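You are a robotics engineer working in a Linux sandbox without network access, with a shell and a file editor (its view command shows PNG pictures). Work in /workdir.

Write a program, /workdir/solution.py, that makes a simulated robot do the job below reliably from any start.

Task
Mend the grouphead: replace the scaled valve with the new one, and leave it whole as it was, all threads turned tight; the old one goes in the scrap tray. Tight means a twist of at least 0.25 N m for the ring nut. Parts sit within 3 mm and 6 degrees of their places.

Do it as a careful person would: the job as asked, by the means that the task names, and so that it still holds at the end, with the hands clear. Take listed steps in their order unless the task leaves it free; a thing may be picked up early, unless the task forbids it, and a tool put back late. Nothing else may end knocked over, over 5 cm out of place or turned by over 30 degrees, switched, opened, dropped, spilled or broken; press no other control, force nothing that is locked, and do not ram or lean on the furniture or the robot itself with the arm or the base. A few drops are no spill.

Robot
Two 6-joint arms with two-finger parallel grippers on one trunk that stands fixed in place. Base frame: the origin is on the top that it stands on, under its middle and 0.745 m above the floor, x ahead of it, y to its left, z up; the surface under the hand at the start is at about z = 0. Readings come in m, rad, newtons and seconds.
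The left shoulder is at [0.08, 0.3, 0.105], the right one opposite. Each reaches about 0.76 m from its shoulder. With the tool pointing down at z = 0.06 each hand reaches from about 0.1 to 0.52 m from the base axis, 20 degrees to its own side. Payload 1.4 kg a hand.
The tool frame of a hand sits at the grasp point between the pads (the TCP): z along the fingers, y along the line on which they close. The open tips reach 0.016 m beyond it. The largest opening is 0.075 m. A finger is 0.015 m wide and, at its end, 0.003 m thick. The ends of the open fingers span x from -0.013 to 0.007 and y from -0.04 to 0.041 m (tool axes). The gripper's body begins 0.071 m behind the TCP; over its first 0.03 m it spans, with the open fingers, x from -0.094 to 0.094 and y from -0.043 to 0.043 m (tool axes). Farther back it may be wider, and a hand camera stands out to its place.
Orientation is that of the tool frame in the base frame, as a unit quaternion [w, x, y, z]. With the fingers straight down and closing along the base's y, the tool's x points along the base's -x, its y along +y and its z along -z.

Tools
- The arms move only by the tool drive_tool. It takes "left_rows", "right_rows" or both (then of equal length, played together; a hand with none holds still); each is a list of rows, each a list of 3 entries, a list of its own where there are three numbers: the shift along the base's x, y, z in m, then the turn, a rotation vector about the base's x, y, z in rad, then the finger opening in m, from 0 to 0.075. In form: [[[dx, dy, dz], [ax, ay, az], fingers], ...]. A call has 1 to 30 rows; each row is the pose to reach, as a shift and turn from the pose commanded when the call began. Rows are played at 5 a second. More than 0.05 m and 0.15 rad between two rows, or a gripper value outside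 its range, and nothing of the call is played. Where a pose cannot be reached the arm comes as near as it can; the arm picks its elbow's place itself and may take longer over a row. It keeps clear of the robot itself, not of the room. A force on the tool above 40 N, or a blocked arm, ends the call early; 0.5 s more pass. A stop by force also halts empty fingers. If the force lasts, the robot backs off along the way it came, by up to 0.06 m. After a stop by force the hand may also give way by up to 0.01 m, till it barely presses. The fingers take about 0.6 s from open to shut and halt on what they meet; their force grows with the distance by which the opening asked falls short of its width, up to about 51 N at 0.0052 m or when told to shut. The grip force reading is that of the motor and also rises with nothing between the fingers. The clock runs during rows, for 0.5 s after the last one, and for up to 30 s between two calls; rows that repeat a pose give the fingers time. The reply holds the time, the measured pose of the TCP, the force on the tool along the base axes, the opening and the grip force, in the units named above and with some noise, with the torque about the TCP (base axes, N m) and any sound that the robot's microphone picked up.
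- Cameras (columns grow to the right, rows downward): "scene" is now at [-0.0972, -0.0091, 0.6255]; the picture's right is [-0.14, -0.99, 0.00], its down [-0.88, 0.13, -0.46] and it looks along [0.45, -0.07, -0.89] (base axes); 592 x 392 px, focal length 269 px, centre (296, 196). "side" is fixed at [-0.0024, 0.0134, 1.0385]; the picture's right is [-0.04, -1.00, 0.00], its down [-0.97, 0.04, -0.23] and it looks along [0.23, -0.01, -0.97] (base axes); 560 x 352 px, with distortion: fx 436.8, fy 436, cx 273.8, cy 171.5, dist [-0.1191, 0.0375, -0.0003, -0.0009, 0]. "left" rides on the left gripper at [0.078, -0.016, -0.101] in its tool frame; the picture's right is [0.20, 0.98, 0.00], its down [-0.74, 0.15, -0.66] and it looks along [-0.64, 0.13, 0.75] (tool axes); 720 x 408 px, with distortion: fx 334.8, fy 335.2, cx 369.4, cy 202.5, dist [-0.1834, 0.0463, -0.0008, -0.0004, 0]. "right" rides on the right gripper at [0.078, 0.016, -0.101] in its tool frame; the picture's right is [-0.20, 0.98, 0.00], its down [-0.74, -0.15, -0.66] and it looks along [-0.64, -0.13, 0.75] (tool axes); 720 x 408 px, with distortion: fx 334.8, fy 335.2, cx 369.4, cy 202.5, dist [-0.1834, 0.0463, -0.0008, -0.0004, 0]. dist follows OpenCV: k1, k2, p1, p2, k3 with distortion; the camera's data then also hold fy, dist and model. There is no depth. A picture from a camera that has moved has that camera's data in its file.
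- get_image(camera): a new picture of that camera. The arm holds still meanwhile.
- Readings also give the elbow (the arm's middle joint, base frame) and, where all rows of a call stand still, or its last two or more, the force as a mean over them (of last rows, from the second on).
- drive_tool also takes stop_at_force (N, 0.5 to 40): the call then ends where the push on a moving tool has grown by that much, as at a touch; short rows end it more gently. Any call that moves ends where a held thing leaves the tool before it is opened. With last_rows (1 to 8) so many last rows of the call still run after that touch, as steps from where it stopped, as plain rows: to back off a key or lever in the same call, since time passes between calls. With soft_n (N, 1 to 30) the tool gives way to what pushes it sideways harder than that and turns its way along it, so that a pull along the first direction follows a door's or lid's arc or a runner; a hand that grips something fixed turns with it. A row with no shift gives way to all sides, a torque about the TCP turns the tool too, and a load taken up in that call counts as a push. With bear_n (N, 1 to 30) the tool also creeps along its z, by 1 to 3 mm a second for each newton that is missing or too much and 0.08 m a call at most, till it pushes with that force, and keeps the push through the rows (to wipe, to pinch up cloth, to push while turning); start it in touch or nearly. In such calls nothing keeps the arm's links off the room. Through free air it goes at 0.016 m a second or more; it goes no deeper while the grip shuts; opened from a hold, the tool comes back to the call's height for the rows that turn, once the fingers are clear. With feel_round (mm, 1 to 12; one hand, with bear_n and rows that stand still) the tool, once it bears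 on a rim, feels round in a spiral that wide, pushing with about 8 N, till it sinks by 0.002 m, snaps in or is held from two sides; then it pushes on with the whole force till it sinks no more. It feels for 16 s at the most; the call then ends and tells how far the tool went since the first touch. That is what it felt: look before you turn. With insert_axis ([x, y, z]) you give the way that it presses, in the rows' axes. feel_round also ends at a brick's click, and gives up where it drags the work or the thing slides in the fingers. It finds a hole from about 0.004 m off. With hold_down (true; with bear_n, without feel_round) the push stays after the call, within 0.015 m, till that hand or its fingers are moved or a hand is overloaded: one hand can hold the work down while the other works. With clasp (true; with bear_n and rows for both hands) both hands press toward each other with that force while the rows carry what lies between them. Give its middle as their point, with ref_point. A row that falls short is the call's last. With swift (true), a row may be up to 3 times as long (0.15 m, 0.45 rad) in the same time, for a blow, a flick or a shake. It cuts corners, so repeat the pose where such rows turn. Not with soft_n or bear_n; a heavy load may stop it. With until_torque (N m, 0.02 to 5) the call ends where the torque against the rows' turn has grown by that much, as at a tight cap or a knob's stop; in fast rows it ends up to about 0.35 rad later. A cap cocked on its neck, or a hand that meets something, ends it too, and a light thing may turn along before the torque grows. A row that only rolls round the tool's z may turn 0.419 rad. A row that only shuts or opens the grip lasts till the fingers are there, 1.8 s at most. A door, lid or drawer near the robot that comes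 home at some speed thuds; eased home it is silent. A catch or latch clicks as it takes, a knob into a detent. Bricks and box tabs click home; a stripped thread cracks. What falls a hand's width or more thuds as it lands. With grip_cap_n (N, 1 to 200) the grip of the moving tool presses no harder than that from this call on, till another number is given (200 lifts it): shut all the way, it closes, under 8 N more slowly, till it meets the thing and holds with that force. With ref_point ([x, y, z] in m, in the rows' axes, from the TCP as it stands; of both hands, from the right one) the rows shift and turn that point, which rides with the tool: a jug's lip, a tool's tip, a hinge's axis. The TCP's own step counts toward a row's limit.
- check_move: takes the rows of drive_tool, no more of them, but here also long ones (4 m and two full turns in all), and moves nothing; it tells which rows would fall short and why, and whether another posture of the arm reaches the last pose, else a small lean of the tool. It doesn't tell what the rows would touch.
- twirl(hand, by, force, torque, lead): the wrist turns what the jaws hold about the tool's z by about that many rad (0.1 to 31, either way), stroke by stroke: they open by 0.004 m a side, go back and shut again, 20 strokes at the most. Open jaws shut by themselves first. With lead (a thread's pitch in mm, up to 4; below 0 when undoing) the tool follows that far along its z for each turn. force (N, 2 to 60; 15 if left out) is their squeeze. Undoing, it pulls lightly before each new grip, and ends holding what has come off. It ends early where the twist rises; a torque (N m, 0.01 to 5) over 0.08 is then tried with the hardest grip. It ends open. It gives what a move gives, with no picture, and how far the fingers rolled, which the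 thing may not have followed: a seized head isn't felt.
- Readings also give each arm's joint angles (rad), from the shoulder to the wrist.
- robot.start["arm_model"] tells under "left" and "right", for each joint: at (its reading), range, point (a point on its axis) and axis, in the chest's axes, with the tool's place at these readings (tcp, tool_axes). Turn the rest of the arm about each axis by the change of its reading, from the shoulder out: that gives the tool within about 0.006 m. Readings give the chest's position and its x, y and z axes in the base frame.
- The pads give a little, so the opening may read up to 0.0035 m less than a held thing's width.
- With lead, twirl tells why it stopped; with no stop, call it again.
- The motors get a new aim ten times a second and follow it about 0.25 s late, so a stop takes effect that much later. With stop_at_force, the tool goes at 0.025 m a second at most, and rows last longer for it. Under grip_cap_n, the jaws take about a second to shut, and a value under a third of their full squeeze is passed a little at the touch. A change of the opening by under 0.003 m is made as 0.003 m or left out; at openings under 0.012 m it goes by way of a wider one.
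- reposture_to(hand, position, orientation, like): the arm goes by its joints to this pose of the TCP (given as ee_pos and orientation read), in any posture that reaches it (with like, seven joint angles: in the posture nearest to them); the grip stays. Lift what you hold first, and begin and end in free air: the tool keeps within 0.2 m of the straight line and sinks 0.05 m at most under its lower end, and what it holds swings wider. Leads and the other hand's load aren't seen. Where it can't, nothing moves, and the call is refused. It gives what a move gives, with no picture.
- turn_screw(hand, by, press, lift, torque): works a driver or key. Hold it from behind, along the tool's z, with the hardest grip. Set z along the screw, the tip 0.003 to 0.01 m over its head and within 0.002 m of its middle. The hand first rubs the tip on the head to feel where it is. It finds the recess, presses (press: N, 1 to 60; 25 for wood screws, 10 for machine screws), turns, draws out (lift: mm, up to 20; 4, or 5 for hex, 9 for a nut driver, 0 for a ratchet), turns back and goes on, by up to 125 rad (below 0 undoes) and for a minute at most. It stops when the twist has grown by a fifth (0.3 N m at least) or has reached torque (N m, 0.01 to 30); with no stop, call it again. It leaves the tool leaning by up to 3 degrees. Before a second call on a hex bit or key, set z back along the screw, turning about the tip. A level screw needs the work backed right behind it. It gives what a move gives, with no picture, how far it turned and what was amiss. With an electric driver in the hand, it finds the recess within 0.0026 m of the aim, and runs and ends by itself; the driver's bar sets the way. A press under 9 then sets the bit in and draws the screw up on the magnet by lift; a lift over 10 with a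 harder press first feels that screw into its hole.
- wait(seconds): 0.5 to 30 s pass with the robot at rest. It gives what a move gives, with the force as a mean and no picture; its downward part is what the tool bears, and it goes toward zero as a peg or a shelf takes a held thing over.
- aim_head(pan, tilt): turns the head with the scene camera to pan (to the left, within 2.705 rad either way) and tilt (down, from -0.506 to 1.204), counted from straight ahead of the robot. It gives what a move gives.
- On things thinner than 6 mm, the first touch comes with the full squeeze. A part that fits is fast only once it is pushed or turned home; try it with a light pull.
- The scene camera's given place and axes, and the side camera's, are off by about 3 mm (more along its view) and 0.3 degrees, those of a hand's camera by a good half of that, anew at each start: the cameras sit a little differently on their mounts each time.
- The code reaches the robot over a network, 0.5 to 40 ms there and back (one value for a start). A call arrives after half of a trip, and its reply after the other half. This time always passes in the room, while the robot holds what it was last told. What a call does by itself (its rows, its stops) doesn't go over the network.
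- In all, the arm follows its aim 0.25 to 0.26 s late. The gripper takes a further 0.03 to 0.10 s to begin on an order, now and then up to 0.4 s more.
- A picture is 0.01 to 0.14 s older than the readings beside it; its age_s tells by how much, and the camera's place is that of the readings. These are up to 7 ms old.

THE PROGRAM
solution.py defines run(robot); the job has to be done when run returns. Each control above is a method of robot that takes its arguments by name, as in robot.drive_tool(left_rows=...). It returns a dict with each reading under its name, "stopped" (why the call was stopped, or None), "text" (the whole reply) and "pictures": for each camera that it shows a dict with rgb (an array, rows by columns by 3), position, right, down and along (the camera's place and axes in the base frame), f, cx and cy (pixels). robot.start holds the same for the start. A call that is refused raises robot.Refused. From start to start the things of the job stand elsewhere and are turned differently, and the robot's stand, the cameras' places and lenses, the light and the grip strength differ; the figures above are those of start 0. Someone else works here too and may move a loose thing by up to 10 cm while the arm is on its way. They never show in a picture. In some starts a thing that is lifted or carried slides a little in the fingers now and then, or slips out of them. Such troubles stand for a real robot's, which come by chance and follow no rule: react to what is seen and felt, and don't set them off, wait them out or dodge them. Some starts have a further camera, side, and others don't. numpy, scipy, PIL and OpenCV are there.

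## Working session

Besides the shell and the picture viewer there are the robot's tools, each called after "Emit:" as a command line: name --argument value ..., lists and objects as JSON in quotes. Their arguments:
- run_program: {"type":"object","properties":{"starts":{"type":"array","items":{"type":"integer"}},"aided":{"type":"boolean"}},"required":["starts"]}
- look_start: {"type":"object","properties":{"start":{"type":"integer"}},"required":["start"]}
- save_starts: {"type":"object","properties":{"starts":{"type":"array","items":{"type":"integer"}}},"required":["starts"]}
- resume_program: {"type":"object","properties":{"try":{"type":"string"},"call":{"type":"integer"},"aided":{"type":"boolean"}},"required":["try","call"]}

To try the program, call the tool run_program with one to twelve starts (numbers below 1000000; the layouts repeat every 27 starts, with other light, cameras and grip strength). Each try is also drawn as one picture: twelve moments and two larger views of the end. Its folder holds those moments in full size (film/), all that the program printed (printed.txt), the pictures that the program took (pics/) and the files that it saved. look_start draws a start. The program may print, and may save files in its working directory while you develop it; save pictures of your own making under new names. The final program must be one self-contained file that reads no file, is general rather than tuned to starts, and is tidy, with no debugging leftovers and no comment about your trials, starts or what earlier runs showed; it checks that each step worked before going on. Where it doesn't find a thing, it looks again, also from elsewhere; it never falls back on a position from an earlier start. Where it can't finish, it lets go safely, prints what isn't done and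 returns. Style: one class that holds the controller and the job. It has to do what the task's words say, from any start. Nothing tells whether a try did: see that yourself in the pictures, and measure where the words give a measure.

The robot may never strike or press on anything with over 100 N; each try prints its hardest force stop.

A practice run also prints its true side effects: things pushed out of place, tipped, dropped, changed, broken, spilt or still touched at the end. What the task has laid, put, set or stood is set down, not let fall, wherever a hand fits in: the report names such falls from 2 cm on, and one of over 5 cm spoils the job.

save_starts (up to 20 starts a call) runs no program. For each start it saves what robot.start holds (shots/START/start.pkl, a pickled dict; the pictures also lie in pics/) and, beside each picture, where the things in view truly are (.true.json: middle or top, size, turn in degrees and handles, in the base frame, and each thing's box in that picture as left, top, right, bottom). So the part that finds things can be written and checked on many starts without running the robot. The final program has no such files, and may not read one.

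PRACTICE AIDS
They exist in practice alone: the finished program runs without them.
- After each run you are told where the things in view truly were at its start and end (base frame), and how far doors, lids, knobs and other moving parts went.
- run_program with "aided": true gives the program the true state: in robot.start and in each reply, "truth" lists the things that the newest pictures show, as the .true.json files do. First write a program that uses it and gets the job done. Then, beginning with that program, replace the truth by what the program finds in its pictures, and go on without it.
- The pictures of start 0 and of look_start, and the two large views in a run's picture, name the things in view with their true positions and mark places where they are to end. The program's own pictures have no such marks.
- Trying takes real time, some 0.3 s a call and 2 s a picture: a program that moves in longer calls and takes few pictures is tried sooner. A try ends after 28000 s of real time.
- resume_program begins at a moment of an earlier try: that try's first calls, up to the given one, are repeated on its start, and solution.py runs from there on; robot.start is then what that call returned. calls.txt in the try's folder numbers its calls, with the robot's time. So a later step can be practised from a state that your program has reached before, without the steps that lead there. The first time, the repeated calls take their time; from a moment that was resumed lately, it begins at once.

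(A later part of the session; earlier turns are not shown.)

```bash
cd /workdir; cat src/c_vision.py src/d_core.py
```

```text
# ------------------------------------------------------------------ vision
# An edge point is a row: position, direction along the edge, outward direction, kind.

def read_view(picture):
    """A picture with its lens, its given pose and the channels in which edges are sought."""
    rgb = picture['rgb'].astype(np.float32)
    red, green, blue = np.moveaxis(rgb + 12, 2, 0)
    grey = np.log((red + green + blue) / 3)
    smooth, disc = cv2.GaussianBlur(grey, (0, 0), 0.8), cv2.getStructuringElement(cv2.MORPH_ELLIPSE, (9, 9))
    stripes = cv2.morphologyEx(smooth, cv2.MORPH_CLOSE, disc) - cv2.morphologyEx(smooth, cv2.MORPH_OPEN, disc)
    axes = Rotation.from_matrix(np.transpose([picture['right'], picture['down'], picture['along']])).as_matrix()
    return Record(rgb=rgb, frame=pose(picture['position'], axes), blind=np.zeros(grey.shape, np.uint8),
                  focal=np.array([picture['f'], picture.get('fy', picture['f'])]),
                  centre=np.array([picture['cx'], picture['cy']]), lens=np.array(picture.get('dist', np.zeros(5))),
                  channels={DARK: grey, LIGHT: -grey, ANY: grey, BRASS: np.log(blue / green), RED: np.log(green / red),
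                            STRIPED: -2 * cv2.GaussianBlur(np.minimum(stripes, 0.3), (0, 0), 1.0)})


def distort(view, xy):
    k1, k2, p1, p2, k3 = view.lens
    x, y = xy[..., 0], xy[..., 1]
    r2 = np.minimum(x * x + y * y, 4)
    gain = 1 + r2 * (k1 + r2 * (k2 + r2 * k3))
    return np.stack([x * gain + 2 * p1 * x * y + p2 * (r2 + 2 * x * x),
                     y * gain + 2 * p2 * x * y + p1 * (r2 + 2 * y * y)], -1)


def pixels(view, points):
    """Pixels of points given in the camera's frame."""
    return distort(view, points[..., :2] / np.maximum(points[..., 2:], 1e-3)) * view.focal + view.centre


def project(view, points):
    return pixels(view, carry(inverse(view.frame), points))


def on_level(view, pixel, height):
    """Where the rays through pixels meet a level plane."""
    seen = (np.asarray(pixel, float) - view.centre) / view.focal
    xy = seen.copy()
    for _ in range(30):
        xy += seen - distort(view, xy)
    ray = np.concatenate([xy, np.ones_like(xy[..., :1])], -1) @ view.frame[:3, :3].T
    return view.frame[:3, 3] + ray * (height - view.frame[2, 3]) / np.minimum(ray[..., 2:], -1e-3)


def sample(image, pixel, outside=0.0):
    where = pixel.astype(np.float32).reshape(-1, pixel.shape[-2], 2)
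    values = cv2.remap(image, where, None, cv2.INTER_LINEAR, borderMode=cv2.BORDER_CONSTANT, borderValue=outside)
    return values.reshape(pixel.shape[:-1] + image.shape[2:])


def unseen(view, pixel):
    return sample(view.blind, pixel, 1) > 0


def paint(view, image, corners):
    """Fill the convex hull of points, given in the camera's frame, into an image."""
    shares = np.linspace(0, 1, 5)[:, None, None, None]
    points = (corners[:, None] * shares + corners[None] * (1 - shares)).reshape(-1, 3)
    points = points[points[:, 2] > 0.3 * length(points)]
    if len(points) > 2:
        cv2.fillConvexPoly(image, cv2.convexHull(np.round(pixels(view, points)).astype(np.int32)), 1)


def blanked(view, solids, margin):
    """A copy of a view in which the solids are blanked out."""
    blind = view.blind.copy()
    for into, half in solids:
        half = half + margin
        if len(half) == 2:
            corners = np.vstack([circle(z * Z, half[0], ANY, half[0] / 2)[:, :3] for z in (-half[1], half[1])])
        else:
            corners = half * np.array(list(product((-1, 1), repeat=3)))
        paint(view, blind, carry(inverse(into @ view.frame), corners))
    return Record(**{**vars(view), 'blind': blind})


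def line(first, last, outward, kind, step):
    first, last = np.array(first, float), np.array(last, float)
    count = max(1, round(length(last - first) / step))
    points = first + (np.arange(count)[:, None] + 0.5) / count * (last - first)
    return np.hstack([points, np.tile(np.r_[unit(last - first), outward, kind], (count, 1))])


def circle(centre, radius, kind, step):
    count = max(8, round(2 * np.pi * radius / step))
    outward = spin(np.outer(np.arange(count) * 2 * np.pi / count, Z))[:, :, 0]
    return np.hstack([centre + radius * outward, np.cross(Z, outward), outward, np.full((count, 1), kind)])


def block_outline(low, high, rounding, eye, kind, step):
    """The silhouette of a block with rounded edges."""
    corners, axes, edges = (np.array(low) + rounding, np.array(high) - rounding), np.eye(3), []
    for k, side_i, side_j in product(range(3), (0, 1), (0, 1)):
        i, j = (k + 1) % 3, (k + 2) % 3
        first = corners[0].copy()
        first[i], first[j] = corners[side_i][i], corners[side_j][j]
        last = first + axes[k] * (corners[1] - corners[0])
        out_i, out_j = axes[i] * (2 * side_i - 1), axes[j] * (2 * side_j - 1)
        bearing = (eye - first) @ (out_i + 1j * out_j)
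        for angle in np.angle(bearing) + np.array([-1, 1]) * np.arccos(min(1, rounding / abs(bearing))):
            if np.cos(angle) > 0 and np.sin(angle) > 0:
                outward = out_i * np.cos(angle) + out_j * np.sin(angle)
                edges.append(line(first + rounding * outward, last + rounding * outward, outward, kind, step))
    return np.vstack(edges + [np.zeros((0, 10))])


def lathe_solids(frame, sections):
    return [cylinder(frame, 0, 0, bottom, top, radius) for bottom, top, radius, _ in sections]


def lathe_outline(sections, eye, step):
    """The silhouette of a turned part, given as (bottom, top, radius, kind) sections along z."""
    edges, away = [], length(eye[:2])
    for bottom, top, radius, kind in sections:
        if away > 1.1 * radius:
            for angle in np.arctan2(eye[1], eye[0]) + np.array([-1, 1]) * np.arccos(radius / away):
                outward = np.array([np.cos(angle), np.sin(angle), 0])
                edges.append(line(radius * outward + bottom * Z, radius * outward + top * Z, outward, kind, step))
        for height, sign in ((bottom, -1), (top, 1)):
            rim = circle(height * Z, radius, kind, step)
            sight = eye - rim[:, :3]
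            contour = ((sight * rim[:, 6:9]).sum(1) > 0) != (sign * sight[:, 2] > 0)
            rim[:, 6:9] = unit(rim[:, 6:9] + sign * Z)
            edges.append(rim[contour])
    edges = np.vstack(edges)
    solids = lathe_solids(np.eye(4), sections)
    free = distance(solids, edges[:, :3] + 0.0006 * edges[:, 6:9]) > 0.0003
    return edges[free & in_sight(solids, edges[:, :3], eye, 0.001, -0.0002)]


def part_outline(part, eye):
    """A part's edge points. Brass counts double on a part that also mirrors its surroundings."""
    edges = lathe_outline(part.sections, eye, 0.002)
    rings = [circle(height * Z, radius, ANY, 0.002) for height, radius in part.rings if (eye[2] > height) == (height > 0)]
    return np.vstack([edges] + rings + [edges[edges[:, 9] == BRASS]] * (part.sections[-1][3] != BRASS))


def middle_of(part, frame):
    return frame[..., :3, 3] + part.height / 2 * frame[..., :3, 2]


def displaced(part, frame, steps):
    """A part's pose after shifts and turns about its middle; two more numbers may widen and lengthen it."""
    rotation = spin(steps[..., 3:6]) @ frame[:3, :3]
    if steps.shape[-1] > 6:
        rotation = rotation * (1 + steps[..., None, [6, 6, 7]])
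    return pose(middle_of(part, frame) + steps[..., :3], rotation) @ rise(-part.height / 2)


def edge_response(view, pixel, normal, kinds, reach):
    """How well each place along each edge point's normal looks like that edge, in half pixels."""
    offsets = np.arange(-reach - 1, reach + 1.01, 0.5)
    across = pixel[:, None] + offsets[:, None] * normal[:, None]
    along = (normal[:, ::-1] * [1, -1])[:, None]
    response = np.zeros((len(pixel), len(offsets) - 4), np.float32)
    for kind in np.unique(kinds):
        rows = kinds == kind
        profile = sum(sample(view.channels[kind], across[rows] + k * along[rows], np.nan) for k in (-1, 0, 1)) / 3
        step = np.nan_to_num(profile[:, 4:] + profile[:, 3:-1] - profile[:, 1:-3] - profile[:, :-4]) / 2
        response[rows] = np.abs(step) if kind == ANY else step
    return offsets[2:-2], response * ~unseen(view, across[:, 2:-2])


def nearest_peaks(offsets, response, spread):
    """Offset and strength of the best response near the middle of each row."""
    left, middle, right = response[:, :-2], response[:, 1:-1], response[:, 2:]
    merit = middle * ((middle >= left) & (middle > right)) * np.exp(-0.5 * (offsets[1:-1] / spread) ** 2)
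    best = np.arange(len(response)), merit.argmax(1)
    left, middle, right = left[best], middle[best], right[best]
    between = np.clip(0.5 * (left - right) / np.minimum(left - 2 * middle + right, -1e-9), -1, 1)
    return offsets[1:-1][best[1]] + 0.5 * between, middle * (merit[best] > 0)


def linearise(view, bodies, state, basis):
    """Pixels, normals and kinds of the visible edge points, and their shift along each basis column."""
    states = state + 1e-3 * np.vstack([0 * state, basis.T])
    points, edges, owner = [], [], []
    for index, (place, outline) in enumerate(bodies):
        frames = place(states)
        own = outline(inverse(frames[0])[:3, 3])
        own = own[carry(frames[0], own[:, :3])[:, 2] > 0.02]
        ahead, beside = (carry(frames[0], own[:, :3] + 1e-4 * own[:, k:k + 3]) for k in (3, 6))
        points.append(np.concatenate([carry(frames, own[:, :3]), [ahead, beside]]))
        edges.append(own)
        owner += [index] * len(own)
    pixel, kinds = pixels(view, np.concatenate(points, 1)), np.vstack(edges)[:, 9]
    if not len(kinds):
        return None
    normal = unit(pixel[-2] - pixel[0])[:, ::-1] * [1, -1]
    normal *= np.where(((pixel[-1] - pixel[0]) * normal).sum(1) < 0, -1, 1)[:, None]
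    shift = ((pixel[1:-2] - pixel[0]) * normal).sum(2).T / 1e-3
    seen = ~unseen(view, pixel[0]) & (np.abs(pixel[0] - view.centre) < view.centre + 20).all(1)
    if seen.sum() < 6:
        return None
    return Record(pixel=pixel[0][seen], normal=normal[seen], kinds=kinds[seen], shift=shift[seen],
                  owner=np.array(owner)[seen])


def search_edges(view, edges, offset, scale):
    """Sample steps from the prior, shrunk by scale, and home in on the one that covers most edges."""
    reach = int(np.clip(3 * scale * np.percentile(length(edges.shift), 80), 5, 70))
    blur = max(1.0, reach / 12)
    offsets, response = edge_response(view, edges.pixel, edges.normal, edges.kinds, reach)
    response = cv2.dilate(np.clip(response, 0, 0.3), np.ones((1, int(2 * blur) | 1)))
    response = cv2.GaussianBlur(response, (0, 1), 2 * blur)
    axes = np.linalg.svd(edges.shift, full_matrices=False)[2][:10]
    shift, random = edges.shift @ axes.T, np.random.default_rng(0)
    middle, spread = np.zeros(len(axes)), scale ** 2 * np.eye(len(axes))
    for _ in range(6):
        steps = random.multivariate_normal(middle, spread, 1200)
        columns = np.clip(np.round(2 * (steps @ shift.T + reach)).astype(int), 0, len(offsets) - 1)
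        merit = response[np.arange(len(response)), columns].mean(1) - 0.0015 * length(offset + steps @ axes) ** 2
        best = steps[np.argsort(-merit)[:30]]
        middle, spread = best.mean(0), 1.5 * np.cov(best.T) + 1e-4 * scale ** 2 * np.eye(len(axes))
    return best[0] @ axes


def fit_edges(view, bodies, mean, cov, noise=0.7):
    """Refine a Gaussian belief so that the bodies' outlines lie on edges in the picture.

    Each body is a pair of functions: its poses in the camera's frame for a stack of states, and
    its edge points for an eye position. The result also tells how many points found their edge.
    """
    values, vectors = np.linalg.eigh(cov)
    basis = (vectors * np.sqrt(np.maximum(values, 0)))[:, values > 1e-14]
    offset, nothing = np.zeros(basis.shape[1]), np.zeros(len(bodies))
    failed = Record(mean=mean, cov=cov, count=nothing, found=nothing, share=nothing, strength=nothing, surprise=0.0)
    for scale in (1.0, 0.4, 0.15):
        edges = linearise(view, bodies, mean + basis @ offset, basis)
        if edges is None:
            return failed
        if scale * np.percentile(length(edges.shift), 80) < 1.2:
            break
        offset += search_edges(view, edges, offset, scale)
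    for reach, width in ((5, 2.0), (4, 1.4), (3, 1.0), (3, 0.9)):
        edges = linearise(view, bodies, mean + basis @ offset, basis)
        if edges is None:
            return failed
        miss, strength = nearest_peaks(*edge_response(view, edges.pixel, edges.normal, edges.kinds, reach), reach / 1.5)
        trust, step = np.clip((strength - 0.02) / 0.1, 0, 1), 0 * offset
        for _ in range(5):
            weight = trust / (1 + ((miss - edges.shift @ step) / width) ** 2) ** 2 / noise ** 2
            information = (edges.shift.T * weight) @ edges.shift + np.eye(len(offset))
            step = np.linalg.solve(information, (edges.shift.T * weight) @ miss - offset)
        offset += step
    hit = (np.abs(miss - edges.shift @ step) < 1.2) & (strength > 0.05)
    count, found, total = (np.bincount(edges.owner, w, len(bodies)) for w in (None, hit, hit * np.minimum(strength, 0.4)))
    return Record(mean=mean + basis @ offset, cov=basis @ np.linalg.inv(information) @ basis.T, count=count, found=found,
                  share=found / np.maximum(count, 1), strength=total / np.maximum(count, 1), surprise=length(offset))


# --------------------------------------------------------- controller and job

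class Mender:
    """Controls the two arms and mends the grouphead. A step that fails raises RuntimeError."""

    def __init__(self, robot):
        self.robot, self.reading = robot, robot.start
        self.mean = np.zeros(HEAD.stop)
        self.cov = np.diag(np.r_[ARM_SPREAD, ARM_SPREAD, 0.002, 0.002, 0.01] ** 2)
        self.arms = [self.make_arm(hand, index) for index, hand in enumerate(HANDS)]
        self.board = self.tray = self.leaflet = self.scene = None
        self.parts = [Record(**spec, height=spec['sections'][0][0] + spec['sections'][-1][1], fitted=spec is not NEW_VALVE,
                             frame=None, loosened=0.0, last_seen=None, missed_at=[])
                      for spec in (NUT, COVER, SPRING, OLD_VALVE, NEW_VALVE)]
        self.nut, self.cover, self.spring, self.old_valve, self.new_valve = self.parts

    def make_arm(self, hand, index):
        size = len(ARM_SPREAD)
        arm = Record(name=hand, chain=read_chain(self.robot.start, hand), own=slice(index * size, (index + 1) * size),
                     opening=OPEN, held=None, in_hand=None, width=0.0, resting=False, aim_known=False,
                     lag=np.outer([-1, 1], [0.003, 0.011, 0.009, 0.009, 0.007, 0.006]))
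        arm.joints = self.read_joints(arm)
        arm.aim = arm.joints.copy()
        camera = read_view(self.robot.start['pictures'][hand]).frame
        arm.mount = inverse(link_frames(arm.chain, arm.joints)[-1]) @ camera
        return arm

    # ---- where things are believed to be

    def read_joints(self, arm):
< truncated lines 285-298 >
...es(arm, arm.joints)[-1]

    def mount(self, arm, state):
        error = state[..., arm.own][..., MOUNT]
        return arm.mount @ pose(error[..., :3], spin(error[..., 3:]))

    def camera(self, arm, state):
        return self.true_frames(arm, arm.joints, state)[-1] @ self.mount(arm, state)

    def joints_for(self, arm, tool):
        """The joint readings at which the tool truly has this pose."""
        own = self.mean[arm.own]
        return solve_joints(arm.chain, pose(-own[FOOT]) @ tool) - own[STEADY] - own[PASSING]

    def grouphead(self, state=None):
        return self.board @ flat((self.mean if state is None else state)[..., HEAD])

    def seat(self, part):
        return self.grouphead() @ rise(part.seat + part.loosened)

    def fixtures(self):
        """The grouphead and what is fixed to the board, as solids."""
        head = self.grouphead()
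        return [box(head, *PLATE), box(head, *UPRIGHT), box(head, (-0.03, -0.02, 0.02), (0.05, 0.02, 0.072)),
                box(head, (-0.01, -0.043, 0.04), (0.01, 0, 0.06)), box(head, (0.04, -0.038, 0.025), (0.05, 0.038, 0.078)),
                cylinder(head, -0.06, 0, 0.02, 0.07, 0.044), cylinder(head, 0, 0, 0.02, 0.085, 0.023),
                cylinder(head, 0, 0, *MOUTH[0][:3]), cylinder(self.board, *PEG, 0, 0.024, 0.004),
                *(cylinder(self.board, x, y, 0, SOCKET_TOP, 0.01) for x, y in SOCKETS)]

    def part_solids(self, but=None):
        frames = [(part, self.seat(part) if part.fitted else part.frame) for part in self.parts if part is not but]
        return [solid for part, frame in frames if frame is not None for solid in lathe_solids(frame, part.sections)]

    def loose_things(self, but=None):
        if self.tray is None:
            return self.part_solids(but)
        (x0, y0, _), (x1, y1, top) = TRAY
        walls = (((x0, y0, 0), (x1, y1, TRAY_FLOOR)), ((x0, y0, 0), (x0 + 0.005, y1, top)), ((x1 - 0.005, y0, 0), (x1, y1, top)),
                 ((x0, y0, 0), (x1, y0 + 0.005, top)), ((x0, y1 - 0.005, 0), (x1, y1, top)))
        return self.part_solids(but) + [box(self.tray, *corners) for corners in walls]

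    def leaflet_solid(self):
        """The leaflet or, as long as it is not found, all the room where it may stand."""
        if self.leaflet is None:
            return box(self.board @ pose(0.14 * X) @ turn(Y, LEAFLET_LEAN), (0, -0.45, 0), (0.1, 0.45, 0.3))
        return box(self.leaflet @ turn(Y, LEAFLET_LEAN), (-0.005, -0.215, 0), (0.03, 0.215, 0.3))

    def obstacles(self, but=None):
        """The table, the bounds of the bench, the head's post and all that stands there, as solids."""
        solids = [box(np.eye(4), (-2, -2, -1), (2, 2, 0)), box(np.eye(4), (-2, -2, 0), (2, BENCH[0], 2)),
                  box(np.eye(4), (-2, BENCH[1], 0), (2, 2, 2)), cylinder(np.eye(4), 0, 0, 0, 0.7, 0.05)]
        if self.board is not None:
            solids += [box(self.board, *BOARD), self.leaflet_solid()] + self.fixtures() + self.loose_things(but)
        return solids

    def other(self, arm):
        return self.arms[arm is self.arms[0]]

    def arm_solids(self, arm):
        frames = self.true_frames(arm, arm.joints)
        solids = [box(frames[-1], (-0.10, -0.07, -0.22), (0.12, 0.07, 0.02))]
        for first, last in zip(frames[1:3], frames[2:4]):
            link = last[:3, 3] - first[:3, 3]
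            solids.append(cylinder(pose(first[:3, 3], aligned(Z, link)), 0, 0, -0.05, length(link) + 0.05, 0.06))
        return solids

    def clearance(self, arm, joints, solids, opening=None):
        """The gap between the arm, with what it holds, and the solids, for a stack of postures."""
        frames = self.true_frames(arm, joints)
        finger = FINGER_BALLS + [0, (arm.opening if opening is None else opening) / 2, 0, 0]
        balls = [finger, finger * [1, -1, 1, 1], HAND_BALLS]
        if arm.held is not None and opening is None:
            for bottom, top, radius, _ in arm.held.sections:
                rims = np.vstack([circle(z * Z, radius, ANY, 1)[:, :3] for z in (bottom, top)])
                balls.append(np.c_[carry(arm.in_hand, rims), np.zeros(len(rims))])
        balls = np.vstack(balls)
        shoulder, elbow, wrist = (frame[..., None, :3, 3] for frame in frames[1:4])
        hand = carry(frames[-1], balls[:, :3])
        forearm = elbow + np.linspace(0, 1, 5)[:, None] * (wrist - elbow)
        gap = (distance(solids, np.concatenate([hand, forearm], -2)) - np.r_[balls[:, 3], [0.055] * 5]).min(-1)
        for link in (elbow - shoulder, -shoulder * Z):
            along = np.clip(((hand - shoulder) * link).sum(-1) / length(link) ** 2, 0, 1)[..., None]
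            gap = np.minimum(gap, (length(hand - shoulder - along * link) - balls[:, 3]).min(-1) - 0.045)
        return gap

    # ---- moving

    def take_reading(self, reply):
        """Note a reply. The errors that depend on the posture fade as an arm moves on."""
        self.reading = reply
        for arm in self.arms:
            joints = self.read_joints(arm)
            kept = np.exp(-length(joints - arm.joints))
            arm.joints, fade, fresh = joints, np.ones(len(self.mean)), np.zeros(len(self.mean))
            fade[arm.own][PASSING] = kept
            fresh[arm.own][PASSING] = (1 - kept ** 2) * ARM_SPREAD[PASSING] ** 2
            self.mean, self.cov = self.mean * fade, self.cov * np.outer(fade, fade) + np.diag(fresh)

    def drive(self, arm, aims, step, **options):
        """Command the joint aims one after the other. False if the robot ended the move early."""
        way = [arm.aim]
        for aim in aims:
            frames = link_frames(arm.chain, np.linspace(way[-1], aim, 9))[-1]
            rate = max(length(np.diff(frames[:, :3, 3], axis=0)).max() / step,
                       length(turn_between(frames[:-1], frames[1:])).max() / 0.14)
            way += list(np.linspace(way[-1], aim, int(8 * rate) + 2)[1:])
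        way = np.array(way[1:])
        while len(way):
            count = min(len(way), 22)
            frames = link_frames(arm.chain, np.vstack([arm.aim, way[:count]]))[-1]
            rows = [[(frame[:3, 3] - frames[0, :3, 3]).tolist(), turn_between(frames[0], frame).tolist(), arm.opening]
                    for frame in frames[1:]]
            reply = self.robot.drive_tool(**{arm.name + '_rows': rows + rows[-1:] * (count == len(way))}, **options)
            self.take_reading(reply)
            arm.aim, way = way[count - 1], way[count:]
            early = bool(reply['stopped']) or 'out of reach' in reply['text']
            if early:
                arm.aim, arm.aim_known = arm.joints, False
            self.check_hold(arm)
            if early:
                return False
        return True

    def check_hold(self, arm):
        if arm.held is not None and self.reading[arm.name + '_opening'] < arm.width - 0.005:
            part, arm.held = arm.held, None
            self.lose(part, self.tool(arm) @ arm.in_hand)
            raise RuntimeError(f'the {part.name} slipped out of the fingers')

    def renew_aim(self, arm):
        """After a move that ended early, command the pose that the arm has, so that its command is known."""
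        if not arm.aim_known:
            name, aim = arm.name, arm.joints
            try:
                self.take_reading(self.robot.reposture_to(
                    hand=name, position=self.reading[name + '_ee_pos'], orientation=self.reading[name + '_orientation'],
                    like=self.reading[name + '_joint angles']))
                arm.aim, arm.aim_known = aim, True
            except self.robot.Refused:
                return
            self.check_hold(arm)

    def follow(self, arm, way, step=0.035, free=True, **options):
        """Take the joints along a way, each commanded ahead by the lag that its friction causes.

        In free air, the lags that are left at the end are remembered for the next moves.
        """
        first, last, lag = arm.joints, arm.joints.copy(), arm.aim - arm.joints
        sense, aims = np.zeros(6), []
        for joints in way:
            moves = np.abs(joints - last) > 0.002
            sense[moves], last[moves] = np.sign(joints - last)[moves], joints[moves]
            usual = np.where(sense > 0, arm.lag[1], arm.lag[0])
            stuck = free & (np.abs(last - first) < 0.008) & (sense * lag > sense * usual)
            lag = np.where(moves & ~stuck, usual, lag)
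            aims.append(np.clip(last + lag, arm.chain.limits[:, 0] + 0.006, arm.chain.limits[:, 1] - 0.006))
        arm.resting = False
        whole = self.drive(arm, aims, step, **options)
        if whole and free:
            learning = np.array([sense < 0, sense > 0]) & (np.abs(arm.joints - first) > 0.003)
            arm.lag += 0.3 * learning * np.clip(arm.aim - arm.joints - arm.lag, -0.008, 0.008)
        return whole

    def glide(self, arm, tool, step=0.012, **options):
        """Move the tool in a straight line."""
        now = self.tool(arm)
        count = int(max(length(tool[:3, 3] - now[:3, 3]) / step, length(turn_between(now, tool)) / 0.1)) + 1
        way = self.joints_for(arm, blend(now, tool, np.arange(1, count + 1) / count))
        if joint_room(arm.chain, way).min() < -0.02:
            raise RuntimeError(f'the {arm.name} arm does not reach')
        return self.follow(arm, way, 0.02, **options)

    def error(self, arm, tools, goal):
        """Shift and turn from a goal, taken at the fingertips or at the foot of what they hold."""
        point = np.r_[0.01 * Z if arm.held is None else arm.in_hand[:3, 3], 1]
        return np.concatenate([((tools - goal) @ point)[..., :3], turn_between(goal, tools)], -1)

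    def miss(self, arm, tool):
        return self.error(arm, self.tool(arm), tool)[:3]

    def nudge(self, arm, tool, height_weight=1.0, **options):
        """Make a small move with as few joints as will do, since each lands a little off as it slips.

        Returns False, without moving, where no move promises to end nearer.
        """
        weights = np.array([1, 1, height_weight, 0.035, 0.035, 0.006])
        errors = weights * self.error(arm, self.true_frames(arm, arm.joints + 1e-4 * np.eye(7, 6, -1))[-1], tool)
        slope, choices = (errors[1:] - errors[0]).T / 1e-4, []
        for used in product((0, 1), repeat=6):
            step = np.linalg.lstsq(slope * used, -errors[0], rcond=None)[0]
            step[np.abs(step) < 0.0021] = 0
            scatter = 0.002 * length(slope * (step != 0))
            cost = length(errors[0] + slope @ step) ** 2 + length(scatter) ** 2
            if np.abs(step).max() < 0.25 and joint_room(arm.chain, arm.joints + step) > 0.005:
                choices.append((cost, step))
        step = min(choices, key=lambda choice: choice[0], default=(0, np.zeros(6)))[1]
        return step.any() and self.follow(arm, [arm.joints + step], 0.02, **options)

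    def settle(self, arm, tool, within=0.001):
        """Move the tool to a pose in free air and correct what the friction leaves."""
        if length(self.miss(arm, tool)) > 0.005 or length(turn_between(self.tool(arm), tool)) > 0.05:
            self.glide(arm, tool)
        for _ in range(6):
            if length(self.miss(arm, tool) * [1, 1, 0.6]) < within or not self.nudge(arm, tool, 0.6):
                return

    def squeeze(self, arm, opening, **options):
        """Set the fingers and return the opening that they reach."""
        arm.opening = opening
        self.drive(arm, [arm.aim], 1.0, **options)
        return self.reading[arm.name + '_opening']

    def route(self, arm, goal):
        """Postures that lead to the goal on straight, clear ways in joint space."""
        solids, random = self.obstacles() + self.arm_solids(self.other(arm)), np.random.default_rng(0)
        ends = np.array([arm.joints, goal])
        shares = np.linspace(0, 1, 25)[:, None]

        def clear(first, last, gaps):
            way = first + shares * (last - first)
            tips = self.true_frames(arm, way)[-1][:, :3, 3]
            grown = [gap + 0.3 * np.maximum(length(tips - tip) - 0.03, 0) for gap, tip in zip(gaps, tips[[0, -1]])]
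            return (self.clearance(arm, way, solids) > np.minimum(np.minimum(*grown) - 0.002, 0.022)).all()

        def cost(way):
            return length(np.diff(way, axis=0) * [1, 1, 1, 0.5, 0.3, 0.2]).sum()

        start_gap, goal_gap = self.clearance(arm, ends, solids)
        if clear(*ends, (start_gap, goal_gap)):
            return [goal]
        nodes = ends[0] + random.choice([0, 0.5, 1], (500, 1)) * (ends[1] - ends[0])
        nodes += random.normal(size=nodes.shape) * [0.2, 0.3, 0.3, 0.3, 0.1, 0.2] * random.uniform(0.3, 1.3, (500, 1))
        nodes = nodes[(joint_room(arm.chain, nodes) > 0.04) & (self.clearance(arm, nodes, solids) > 0.03)]
        after_start, before_goal = [], []
        for node in sorted(nodes, key=lambda node: cost([ends[0], node, goal])):
            out, home = clear(ends[0], node, (start_gap, 1)), clear(node, goal, (1, goal_gap))
            if out and home:
                return [node, goal]
            after_start += [node] * bool(out)
            before_goal += [node] * bool(home)
        for first, second in sorted(product(after_start, before_goal), key=lambda two: cost([ends[0], *two, goal]))[:200]:
            if clear(first, second, (1, 1)):
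                return [first, second, goal]
        raise RuntimeError(f'no clear way for the {arm.name} arm')

    def travel(self, arm, tool):
        """Bring the tool to a pose by a clear way."""
        self.renew_aim(arm)
        for node in self.route(arm, self.joints_for(arm, tool)):
            if not self.follow(arm, [node]):
                raise RuntimeError(f'the {arm.name} arm was stopped on its way: {self.reading["stopped"]}')

    def rest(self, arm):
        """Put an arm aside, clear of the work and of the head camera's view."""
        if not arm.resting:
            shoulder = arm.chain.offsets[0] * [1, 1, 0]
            headings = np.sign(shoulder[1]) * np.arange(0.7, -0.05, -0.1)
            tools = pose(shoulder) @ turn(Z, headings) @ pose([0.23, 0, 0.15]) @ DOWNWARD
            gaps = self.clearance(arm, self.joints_for(arm, tools), self.obstacles(), OPEN)
            self.travel(arm, tools[np.minimum(gaps, 0.04).argmax()])
            arm.resting = True

    def rate(self, arm, tools, opening, solids):
        """The cost of each series of tool poses (the last stack axis); infinite where one is not feasible."""
        joints = self.joints_for(arm, tools)
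        room = joint_room(arm.chain, joints).min(-1)
        feasible = (room > 0.04) & (np.ptp(joints, axis=-2).max(-1) < 1.0)
        gap = np.full(room.shape, -1.0)
        if feasible.any():
            gap[feasible] = self.clearance(arm, joints[feasible], solids, opening).min(-1)
        cost = 0.15 * joints[..., 0, 5] ** 2 + 0.5 * np.exp(-np.maximum(room, 0) / 0.06) + np.exp(-np.abs(gap) / 0.004)
        return np.where(gap > 0.0005, cost, np.inf)
```

```bash
cd /workdir; sed -n 26,48p src/d_core.py; cat src/e_look.py src/f_find.py
```

```text
        arm.mount = inverse(link_frames(arm.chain, arm.joints)[-1]) @ camera
        return arm

    # ---- where things are believed to be

    def read_joints(self, arm):
        """The joint readings, sharpened with the finer reading of the tool's position."""
        joints = np.array(self.reading[arm.name + '_joint angles'])[JOINTS]
        tips = link_frames(arm.chain, joints + 1e-4 * np.eye(7, 6, -1))[-1][:, :3, 3]
        slope = (tips[1:] - tips[0]).T / 1e-4
        miss = self.reading[arm.name + '_ee_pos'] - tips[0]
        return joints + slope.T @ np.linalg.solve(slope @ slope.T + 0.02 * np.eye(3), miss)

    def true_frames(self, arm, joints, state=None):
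        own = (self.mean if state is None else state)[..., arm.own]
        foot = pose(own[..., FOOT])
        return [foot @ frame for frame in link_frames(arm.chain, joints + own[..., STEADY] + own[..., PASSING])]

    def tool(self, arm):
        return self.true_frames(arm, arm.joints)[-1]

    def mount(self, arm, state):
        error = state[..., arm.own][..., MOUNT]
    # ---- seeing

    def snap(self, camera):
        return read_view(self.robot.get_image(camera=camera)['pictures'][camera])

    def board_edges(self, eye):
        (x0, y0, _), (x1, y1, top) = BOARD
        corners = np.array([(x0, y0, top), (x1, y0, top), (x1, y1, top), (x0, y1, top)])
        edges = [line(first, last, outward, LIGHT if (eye - first) @ outward > -0.003 else ANY, 0.01)
                 for first, last, outward in zip(corners, np.roll(corners, -1, 0), (-Y, X, Y, -X))]
        if eye[2] < 0.4:
            edges += [circle(np.array([x, y, SOCKET_TOP]), 0.0035, DARK, 0.003) for x, y in SOCKETS]
        return np.vstack(edges)

    def grouphead_edges(self, eye):
        plate = block_outline(*PLATE, 0.005, eye, DARK, 0.005)
        upright = block_outline(*UPRIGHT, 0.0026, eye, DARK, 0.005)
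        behind = upright[:, :3] + unit(upright[:, :3] - eye) * np.linspace(0, 0.15, 30)[:, None, None]
        edges = [plate, upright[distance([box(np.eye(4), *PLATE)], behind).min(0) > 0.002]]
        if not self.nut.fitted:
            edges.append(lathe_outline(MOUTH, eye, 0.003))
        return np.vstack(edges)

    def unhidden(self, outline, frame, but=None):
        """An outline function that leaves out what other things hide."""
        solids = self.fixtures() + self.loose_things(but)

        def visible(eye):
            edges = outline(eye)
            points = carry(frame, edges[:, :3] + 0.003 * edges[:, 6:9])
            return edges[in_sight(solids, points, carry(frame, eye[None])[0], 0.006)]
        return visible

    def cover_hand(self, arm, view):
        """Mark what the gripper hides in its own camera's picture."""
        into, half = inverse(self.mount(arm, self.mean)), self.reading[arm.name + '_opening'] / 2
        for side in (-1, 1):
            finger = carry(into, (FINGER_HULL + half * Y) * [1, side, 1])
            paint(view, view.blind, finger[:6])
            paint(view, view.blind, finger[4:])
        paint(view, view.blind, carry(into, np.array(list(product((0.010, -0.02), (-0.064, 0.064), (-0.063, -0.08))))))
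        view.blind = cv2.dilate(view.blind, np.ones((7, 7)))

    def look(self, arm):
        """Take a picture with a hand camera and learn from it where the arm and the grouphead are."""
        view = self.snap(arm.name)
        half = self.reading[arm.name + '_opening'] / 2
        if half > 0.03:
            fingers = np.vstack([line((first + half * Y) * flip, (last + half * Y) * flip, outward * flip, DARK, 0.0025)
                                 for first, last, outward in FINGER_EDGES for flip in (X + Y + Z, X - Y + Z)])
            fit = fit_edges(view, [(lambda s: inverse(self.mount(arm, s)), lambda eye: fingers)], self.mean, self.cov)
            if fit.share[0] > 0.6:
                self.mean, self.cov = fit.mean, fit.cov
        self.cover_hand(arm, view)
        view.frame = self.camera(arm, self.mean)
        view.tracked = self.board is not None and self.track(arm, view)
        view.frame = self.camera(arm, self.mean)
        return view

    def track(self, arm, view):
        """Update the belief from the edges of board and grouphead. True if the grouphead was seen."""
        if arm.held is not None:
            view = blanked(view, lathe_solids(self.tool(arm) @ arm.in_hand, arm.held.sections), 0.002)
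        bodies = [(lambda s: inverse(self.camera(arm, s)) @ self.board, self.unhidden(self.board_edges, self.board)),
                  (lambda s: inverse(self.camera(arm, s)) @ self.grouphead(s),
                   self.unhidden(self.grouphead_edges, self.grouphead()))]
        drift = np.zeros(len(self.mean))
        drift[arm.own][PASSING], drift[HEAD] = 0.001, (0.0003, 0.0003, 0.003)
        for doubt in (1, 8):
            fit = fit_edges(view, bodies, self.mean, self.cov + np.diag((doubt * drift) ** 2))
            if fit.found.sum() > max(15, 0.62 * fit.count.sum()):
                self.mean, self.cov = fit.mean, fit.cov
                return fit.found[1] > max(12, 0.5 * fit.count[1])
        return False

    def viewpoints(self, arm, target, away):
        """Tool poses from which the hand camera sees the target, best first."""
        headings, leans = np.meshgrid(np.arange(-np.pi, np.pi, 0.26), np.arange(-0.3, 0.9, 0.15))
        tools = turn(Z, headings.ravel()) @ turn(Y, -leans.ravel()) @ DOWNWARD
        sight = carry(arm.mount, away * unit(np.array([[0, -0.2, 1]])))[0]
        tools[:, :3, 3] = target - tools[:, :3, :3] @ sight
        solids = self.obstacles()
        cost = self.rate(arm, tools[:, None], OPEN, solids) + leans.ravel() ** 2
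        tools = tools[[i for i in np.argsort(cost) if cost[i] < np.inf]]
        if len(tools):
            tools = tools[self.clearance(arm, self.joints_for(arm, tools), solids) > 0.025]
        return [tool for tool in tools if in_sight(solids, target[None], (tool @ arm.mount)[:3, 3], 0.03)[0]]

    def views_of(self, target, distances, arms=None):
        """Pictures of a place from different sides, by the nearer hand as far as it can take them."""
        taken = []
        for away in distances:
            for arm in arms or sorted(self.arms, key=lambda arm: length(arm.chain.offsets[0] - target)):
                tools = [tool for tool in self.viewpoints(arm, target, away)
                         if all(length(turn_between(tool, other)) > 0.8 for other in taken)]
                if tools:
                    self.rest(self.other(arm))
                    arm.opening = OPEN if arm.held is None else arm.opening
                    self.travel(arm, tools[0])
                    taken.append(tools[0])
                    yield self.look(arm)
                    break

    def overview(self):
        """A picture from the head with both arms out of the way."""
        for arm in self.arms:
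            self.rest(arm)
        return self.snap('scene')

    def seek(self, name, find, view):
        """Find a thing in a picture, or else in further ones from the head and the hands."""
        def views():
            yield view
            yield self.overview()
            for y in (0.1, -0.1):
                yield from self.views_of(np.array([0.3, y, 0.08]), (0.34, 0.3))

        for found in map(find, views()):
            if found is not None:
                return found
        raise RuntimeError(f'the {name} is not to be seen')

    def from_above(self, view, image, height):
        """An image laid onto a level plane in 2 mm cells, and the cells' positions."""
        cells = np.stack(np.meshgrid(np.arange(0.08, 0.7, 0.002), np.arange(-0.6, 0.6, 0.002), [height], indexing='ij'), -1)
        return sample(image, project(view, cells[:, :, 0]), np.nan), cells[:, :, 0]

    def fit_flat(self, view, outline, guess, spread, height=0.0):
        """Fit the place (x, y, yaw) of something that stands level."""
        body = lambda s: inverse(view.frame) @ flat(s) @ rise(height), outline
        return fit_edges(view, [body], np.array(guess, float), np.diag(spread) ** 2)

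    def find_board(self, view):
        """Find the board by the grouphead's dark plate with white board on both sides."""
        light, cells = self.from_above(view, view.channels[DARK], PLATE[1][2])
        light = np.nan_to_num(light - np.nanmean(light))
        grid = np.stack(np.meshgrid(*[np.arange(-0.2, 0.201, 0.002)] * 2, [0.02], indexing='ij'), -1)[:, :, 0]
        merits, yaws = [], np.arange(-0.6, 0.61, 0.15)
        for yaw in yaws:
            gap = distance([box(turn(Z, yaw), PLATE[0], PLATE[1][:2] + (1,)), ], grid + 0.5 * Z)
            dome = distance([cylinder(turn(Z, yaw), -0.05, 0, -1, 1, 0.05)], grid)
            plate, around = (gap < 0) & (dome > 0), (gap > 0.004) & (gap < 0.03)
            merits.append(cv2.filter2D(light, -1, around / around.sum() - plate / plate.sum()))
        merit, fits = np.max(merits, 0), []

        def outline(eye):
            return np.vstack([self.board_edges(eye), block_outline(*PLATE, 0.005, eye, DARK, 0.005)])

        for _ in range(5):
            cell = np.unravel_index(merit.argmax(), merit.shape)
            guess = *cells[cell][:2], yaws[np.argmax(merits, 0)[cell]]
            fits.append(self.fit_flat(view, outline, guess, (0.01, 0.01, 0.1)))
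            merit[length(cells - cells[cell]) < 0.05] = -np.inf
        best = max(fits, key=lambda fit: fit.strength[0])
        return flat(best.mean) if best.share[0] > 0.5 else None

    def find_leaflet(self, view):
        """Find the leaflet behind the board by its outline and its dark panel."""
        def outline(eye):
            edges = []
            for (low, high), kind, step in ((LEAFLET, LIGHT, 0.02), (LEAFLET_PANEL, DARK, 0.006)):
                corners = np.array([(0, low[1], low[2]), (0, high[1], low[2]), (0, high[1], high[2]), (0, low[1], high[2])])
                edges += [line(first, last, outward, kind, step)
                          for first, last, outward in zip(corners, np.roll(corners, -1, 0), (-Z, Y, Z, -Y))]
            edges = np.vstack(edges)
            edges[:, :9] = (edges[:, :9].reshape(-1, 3) @ spin(LEAFLET_LEAN * Y).T).reshape(-1, 9)
            return edges

        yaw = np.arctan2(self.board[1, 0], self.board[0, 0])
        guesses = carry(self.board, np.array([(0.16, y, 0) for y in np.arange(-0.24, 0.25, 0.04)]))
        fits = [self.fit_flat(view, outline, (x, y, yaw), (0.02, 0.02, 0.08)) for x, y, _ in guesses]
        best = max(fits, key=lambda fit: fit.strength[0])
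        return flat(best.mean) if best.share[0] > 0.5 else None

    def tray_edges(self, eye):
        return block_outline(*TRAY, 0.005, eye, RED, 0.005)

    def find_tray(self, view):
        """Find the red tray in a picture."""
        redness, cells = self.from_above(view, -view.channels[RED], BOARD_TOP + TRAY[1][2] / 2)
        count, labels, stats, _ = cv2.connectedComponentsWithStats(np.uint8(redness > np.nanmedian(redness) + 0.5))
        fits = []
        for label in np.flatnonzero((stats[:, 4] > 500) & (stats[:, 4] < 5000)):
            middle = cells[labels == label].mean(0)
            height = min(self.ground(middle), BOARD_TOP)
            for yaw in np.arange(0, np.pi, np.pi / 6):
                fits.append((self.fit_flat(view, self.tray_edges, (*middle[:2], yaw), (0.008, 0.008, 0.2), height), height))
        if fits:
            best, height = max(fits, key=lambda pair: pair[0].strength[0])
            if best.share[0] > 0.45:
                return flat(best.mean) @ rise(height)
        return None

    def tray_stays(self, view):
        """Check the tray's place in a hand's picture, and find it anew if it is not there."""
        before, (x, y, height) = self.tray, self.tray[:3, 3]
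        guess = x, y, np.arctan2(before[1, 0], before[0, 0])
        fit = self.fit_flat(view, self.unhidden(self.tray_edges, before), guess, (0.006, 0.006, 0.06), height)
        if fit.found[0] > max(12, 0.5 * fit.count[0]):
            self.tray = flat(fit.mean) @ rise(height)
            return length((self.tray - before)[:3, 3]) < 0.01
        self.tray = None
        self.tray = self.seek('scrap tray', self.find_tray, view)
        return False

    def ground(self, point):
        """The height of the table, the board, the grouphead's plate or the tray's floor under a point."""
        floors = [(self.board, *BOARD), (self.grouphead(), *PLATE)]
        if self.tray is not None:
            floors.append((self.tray, TRAY[0], TRAY[1][:2] + (TRAY_FLOOR,)))
        return max([0.0] + [frame[2, 3] + high[2] for frame, low, high in floors
                            if distance([box(frame, low[:2] + (-1,), high[:2] + (1,))], point[None])[0] < 0])


    # ---- finding the parts

    def resting(self, part, point, heading, tilt):
        """The pose of a part that is tilted from upright and rests at a point's level with its middle over it."""
        frame = turn(Z, heading) @ turn(Y, tilt) @ rise(-part.height / 2)
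        lowest = min(frame[2, 3] + z * np.cos(tilt) - radius * abs(np.sin(tilt))
                     for bottom, top, radius, _ in part.sections for z in (bottom, top))
        return pose(point - lowest * Z) @ frame

    def fit_part(self, view, part, guess):
        """Refine a guess of a part's pose with a picture; its merit grows with the edges that bear it out."""
        frame, cov = guess.frame, np.diag([0] * 6 + [0.0003 / part.sections[-1][2], 0.0007 / part.height]) ** 2
        cov[:6, :6] = guess.cov
        outline = self.unhidden(lambda eye: part_outline(part, eye), frame, but=part)
        fit = fit_edges(view, [(lambda s: inverse(view.frame) @ displaced(part, frame, s), outline)], np.zeros(8), cov, 1.0)
        count, found = fit.count[0], fit.found[0]
        merit = (found + 2.5 * count * fit.strength[0]) / (count + 15) - 0.006 * fit.surprise ** 2
        return Record(frame=displaced(part, frame, fit.mean[:6]), merit=guess.merit + merit, seen=found / (count + 5),
                      cov=fit.cov[:6, :6] + np.diag([0.0007] * 3 + [0.01] * 3) ** 2, fit=fit)

    def guess(self, part, point, heading, tilt):
        level = point * [1, 1, 0] + self.ground(point) * Z
        return Record(frame=self.resting(part, level, heading, tilt), merit=0.0,
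                      cov=np.diag([0.006, 0.006, 0.004, 0.1, 0.1, 0.2]) ** 2)

    def identify(self, part, views, point):
        """The pose near a point, among all ways of resting, that the pictures bear out best."""
        def best(count, guesses, views):
            for view in views:
                guesses = [self.fit_part(view, part, guess) for guess in guesses]
            return sorted(guesses, key=lambda guess: -guess.merit)[:count]

        def anew(result, along):
            x, y, z = result.frame[:3, 2]
            tilt = min({tilt for _, tilt in ways}, key=lambda tilt: abs(np.cos(tilt) - z))
            return self.guess(part, middle_of(part, result.frame @ rise(along)), np.arctan2(y, x), tilt)

        headings = np.arange(0, np.pi if part is self.spring else 2 * np.pi, np.pi / 6)
        ways = [(0, 0)] + [(0, np.pi)] * (len(part.holds) > 1) + [(heading, part.lying) for heading in headings]
        points = point + 0.017 * np.vstack([0 * X, ROUND[::6, :3, 0]])
        results = best(10, [self.guess(part, spot, *way) for spot in points for way in ways], views[:1])
        results = best(3, [anew(result, 0.0) for result in results], views)
        results += best(1, [anew(result, along) for result in results for along in (-0.005, 0.0, 0.005)], views[::-1])
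        return max(results, key=lambda result: result.merit)

    def clues(self, part):
        """Places where the head camera sees brass or a change, likeliest first, and then those hidden from it."""
        view, before = self.overview(), self.scene
        self.scene = view
        if part.sections[-1][3] == BRASS:
            image = np.median(view.channels[BRASS]) - view.channels[BRASS] - 0.2
        else:
            change = np.log(view.rgb + 12) - np.log(before.rgb + 12)
            image = np.abs(cv2.GaussianBlur(change, (0, 0), 0.9) - cv2.GaussianBlur(change, (0, 0), 8)).max(2) - 0.07
        known = [solid for arm in self.arms for solid in self.arm_solids(arm)] + self.part_solids(but=part)
        known += [cylinder(self.grouphead(), 0, 0, 0.085, 0.105, 0.023), self.leaflet_solid()]
        heat, cells = self.from_above(view, np.clip(image, 0, 0.3) * (blanked(view, known, 0.004).blind == 0), 0.025)
        heat = cv2.GaussianBlur(np.nan_to_num(heat), (0, 0), 5) * (distance([box(self.board, *BOARD)], cells) < 0.17)
        peaks = (heat > 0.004) & (heat == cv2.dilate(heat, np.ones((21, 21))))
        promise = heat[peaks] * np.exp(-length((cells[peaks] - part.last_seen)[:, :2]) / 0.2)
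        points = list(cells[peaks][np.argsort(-promise)[:4]])
        cells = cells[::15, ::15].reshape(-1, 3)
        cells = cells[(distance(self.fixtures(), cells + 0.01 * Z) > 0.004) & (length(cells - self.board[:3, 3]) < 0.16)]
        hidden = cells[~in_sight(self.fixtures() + self.loose_things(but=part), cells, view.frame[:3, 3], 0.01, 0.004)]
        return points + sorted(hidden, key=lambda cell: length(cell - part.last_seen))

    def on_stack(self, part):
        """The pose in which a part is seen on the grouphead's mouth, and how well it is seen."""
        views = list(self.views_of(middle_of(part, self.seat(part)) * [1, 1, 0] + 0.125 * Z, (0.19, 0.17)))
        results = []
        for height in (0.0, 0.01, 0.02, 0.03):
            guess = Record(frame=self.seat(part) @ rise(height), merit=0.0,
                           cov=np.diag([0.001 + 0.15 * height] * 2 + [0.004] + [0.03 + 6 * height] * 2 + [0.01]) ** 2)
            for view in views:
                guess = self.fit_part(view, part, guess)
            results.append(guess)
        return max(results, key=lambda result: result.merit), len(views)

    def near(self, part, point):
        """The pose in which a part is seen resting near a point, and how well it is seen."""
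        views = list(self.views_of(point, (0.22, 0.18)))
        return self.identify(part, views, point), len(views)

    def sightings(self, part):
        from_stack = length((part.last_seen - self.board[:3, 3])[:2]) < 0.05
        if from_stack:
            yield self.on_stack(part)
        for point in self.clues(part):
            yield self.near(part, point)

    def find(self, part):
        """Search for a part whose place is not known."""
        best, most = None, 0.6
        for result, views in self.sightings(part):
            merit = result.merit / max(views, 1.2)
            if merit > most and all(length(middle_of(part, result.frame) - miss) > 0.01 for miss in part.missed_at):
                best, most = result, merit
            if most > 0.85:
                break
        if best is None:
            part.missed_at = []
            raise RuntimeError(f'the {part.name} is not to be seen')
        upside_down = part is self.spring and best.frame[2, 2] < -0.5
        part.frame = best.frame @ rise(part.height) @ turn(X, np.pi) if upside_down else best.frame

    def lose(self, part, frame):
        part.frame, part.fitted, part.last_seen = None, False, middle_of(part, frame)

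    def confirm(self, part, view):
        """Check and refine a loose part's pose from close by."""
        guess = Record(frame=part.frame, merit=0.0, cov=np.diag([0.002, 0.002, 0.001, 0.02, 0.02, 0.06]) ** 2)
        result = self.fit_part(view, part, guess)
        if result.seen < 0.45:
            self.lose(part, part.frame)
            raise RuntimeError(f'the {part.name} is no longer where it was')
        part.frame = result.frame

    def measure_held(self, arm, view):
        """See how the held part has slid or swung between the fingers."""
        tool = self.tool(arm)
        frame = tool @ arm.in_hand
        swing = tool[:3, 1]
        modes = np.array([[*0.003 * frame[:3, 2], 0, 0, 0], [*0.001 * np.cross(swing, frame[:3, 2]), 0, 0, 0],
                          0.04 * np.r_[np.cross(swing, middle_of(arm.held, frame) - tool[:3, 3]), swing],
                          [*0.0005 * swing, 0, 0, 0], [0, 0, 0, *0.01 * np.cross(swing, frame[:3, 2])]])
        result = self.fit_part(view, arm.held, Record(frame=frame, merit=0.0, cov=modes.T @ modes))
        if result.seen > 0.4:
            arm.in_hand = inverse(tool) @ result.frame
        return result
```

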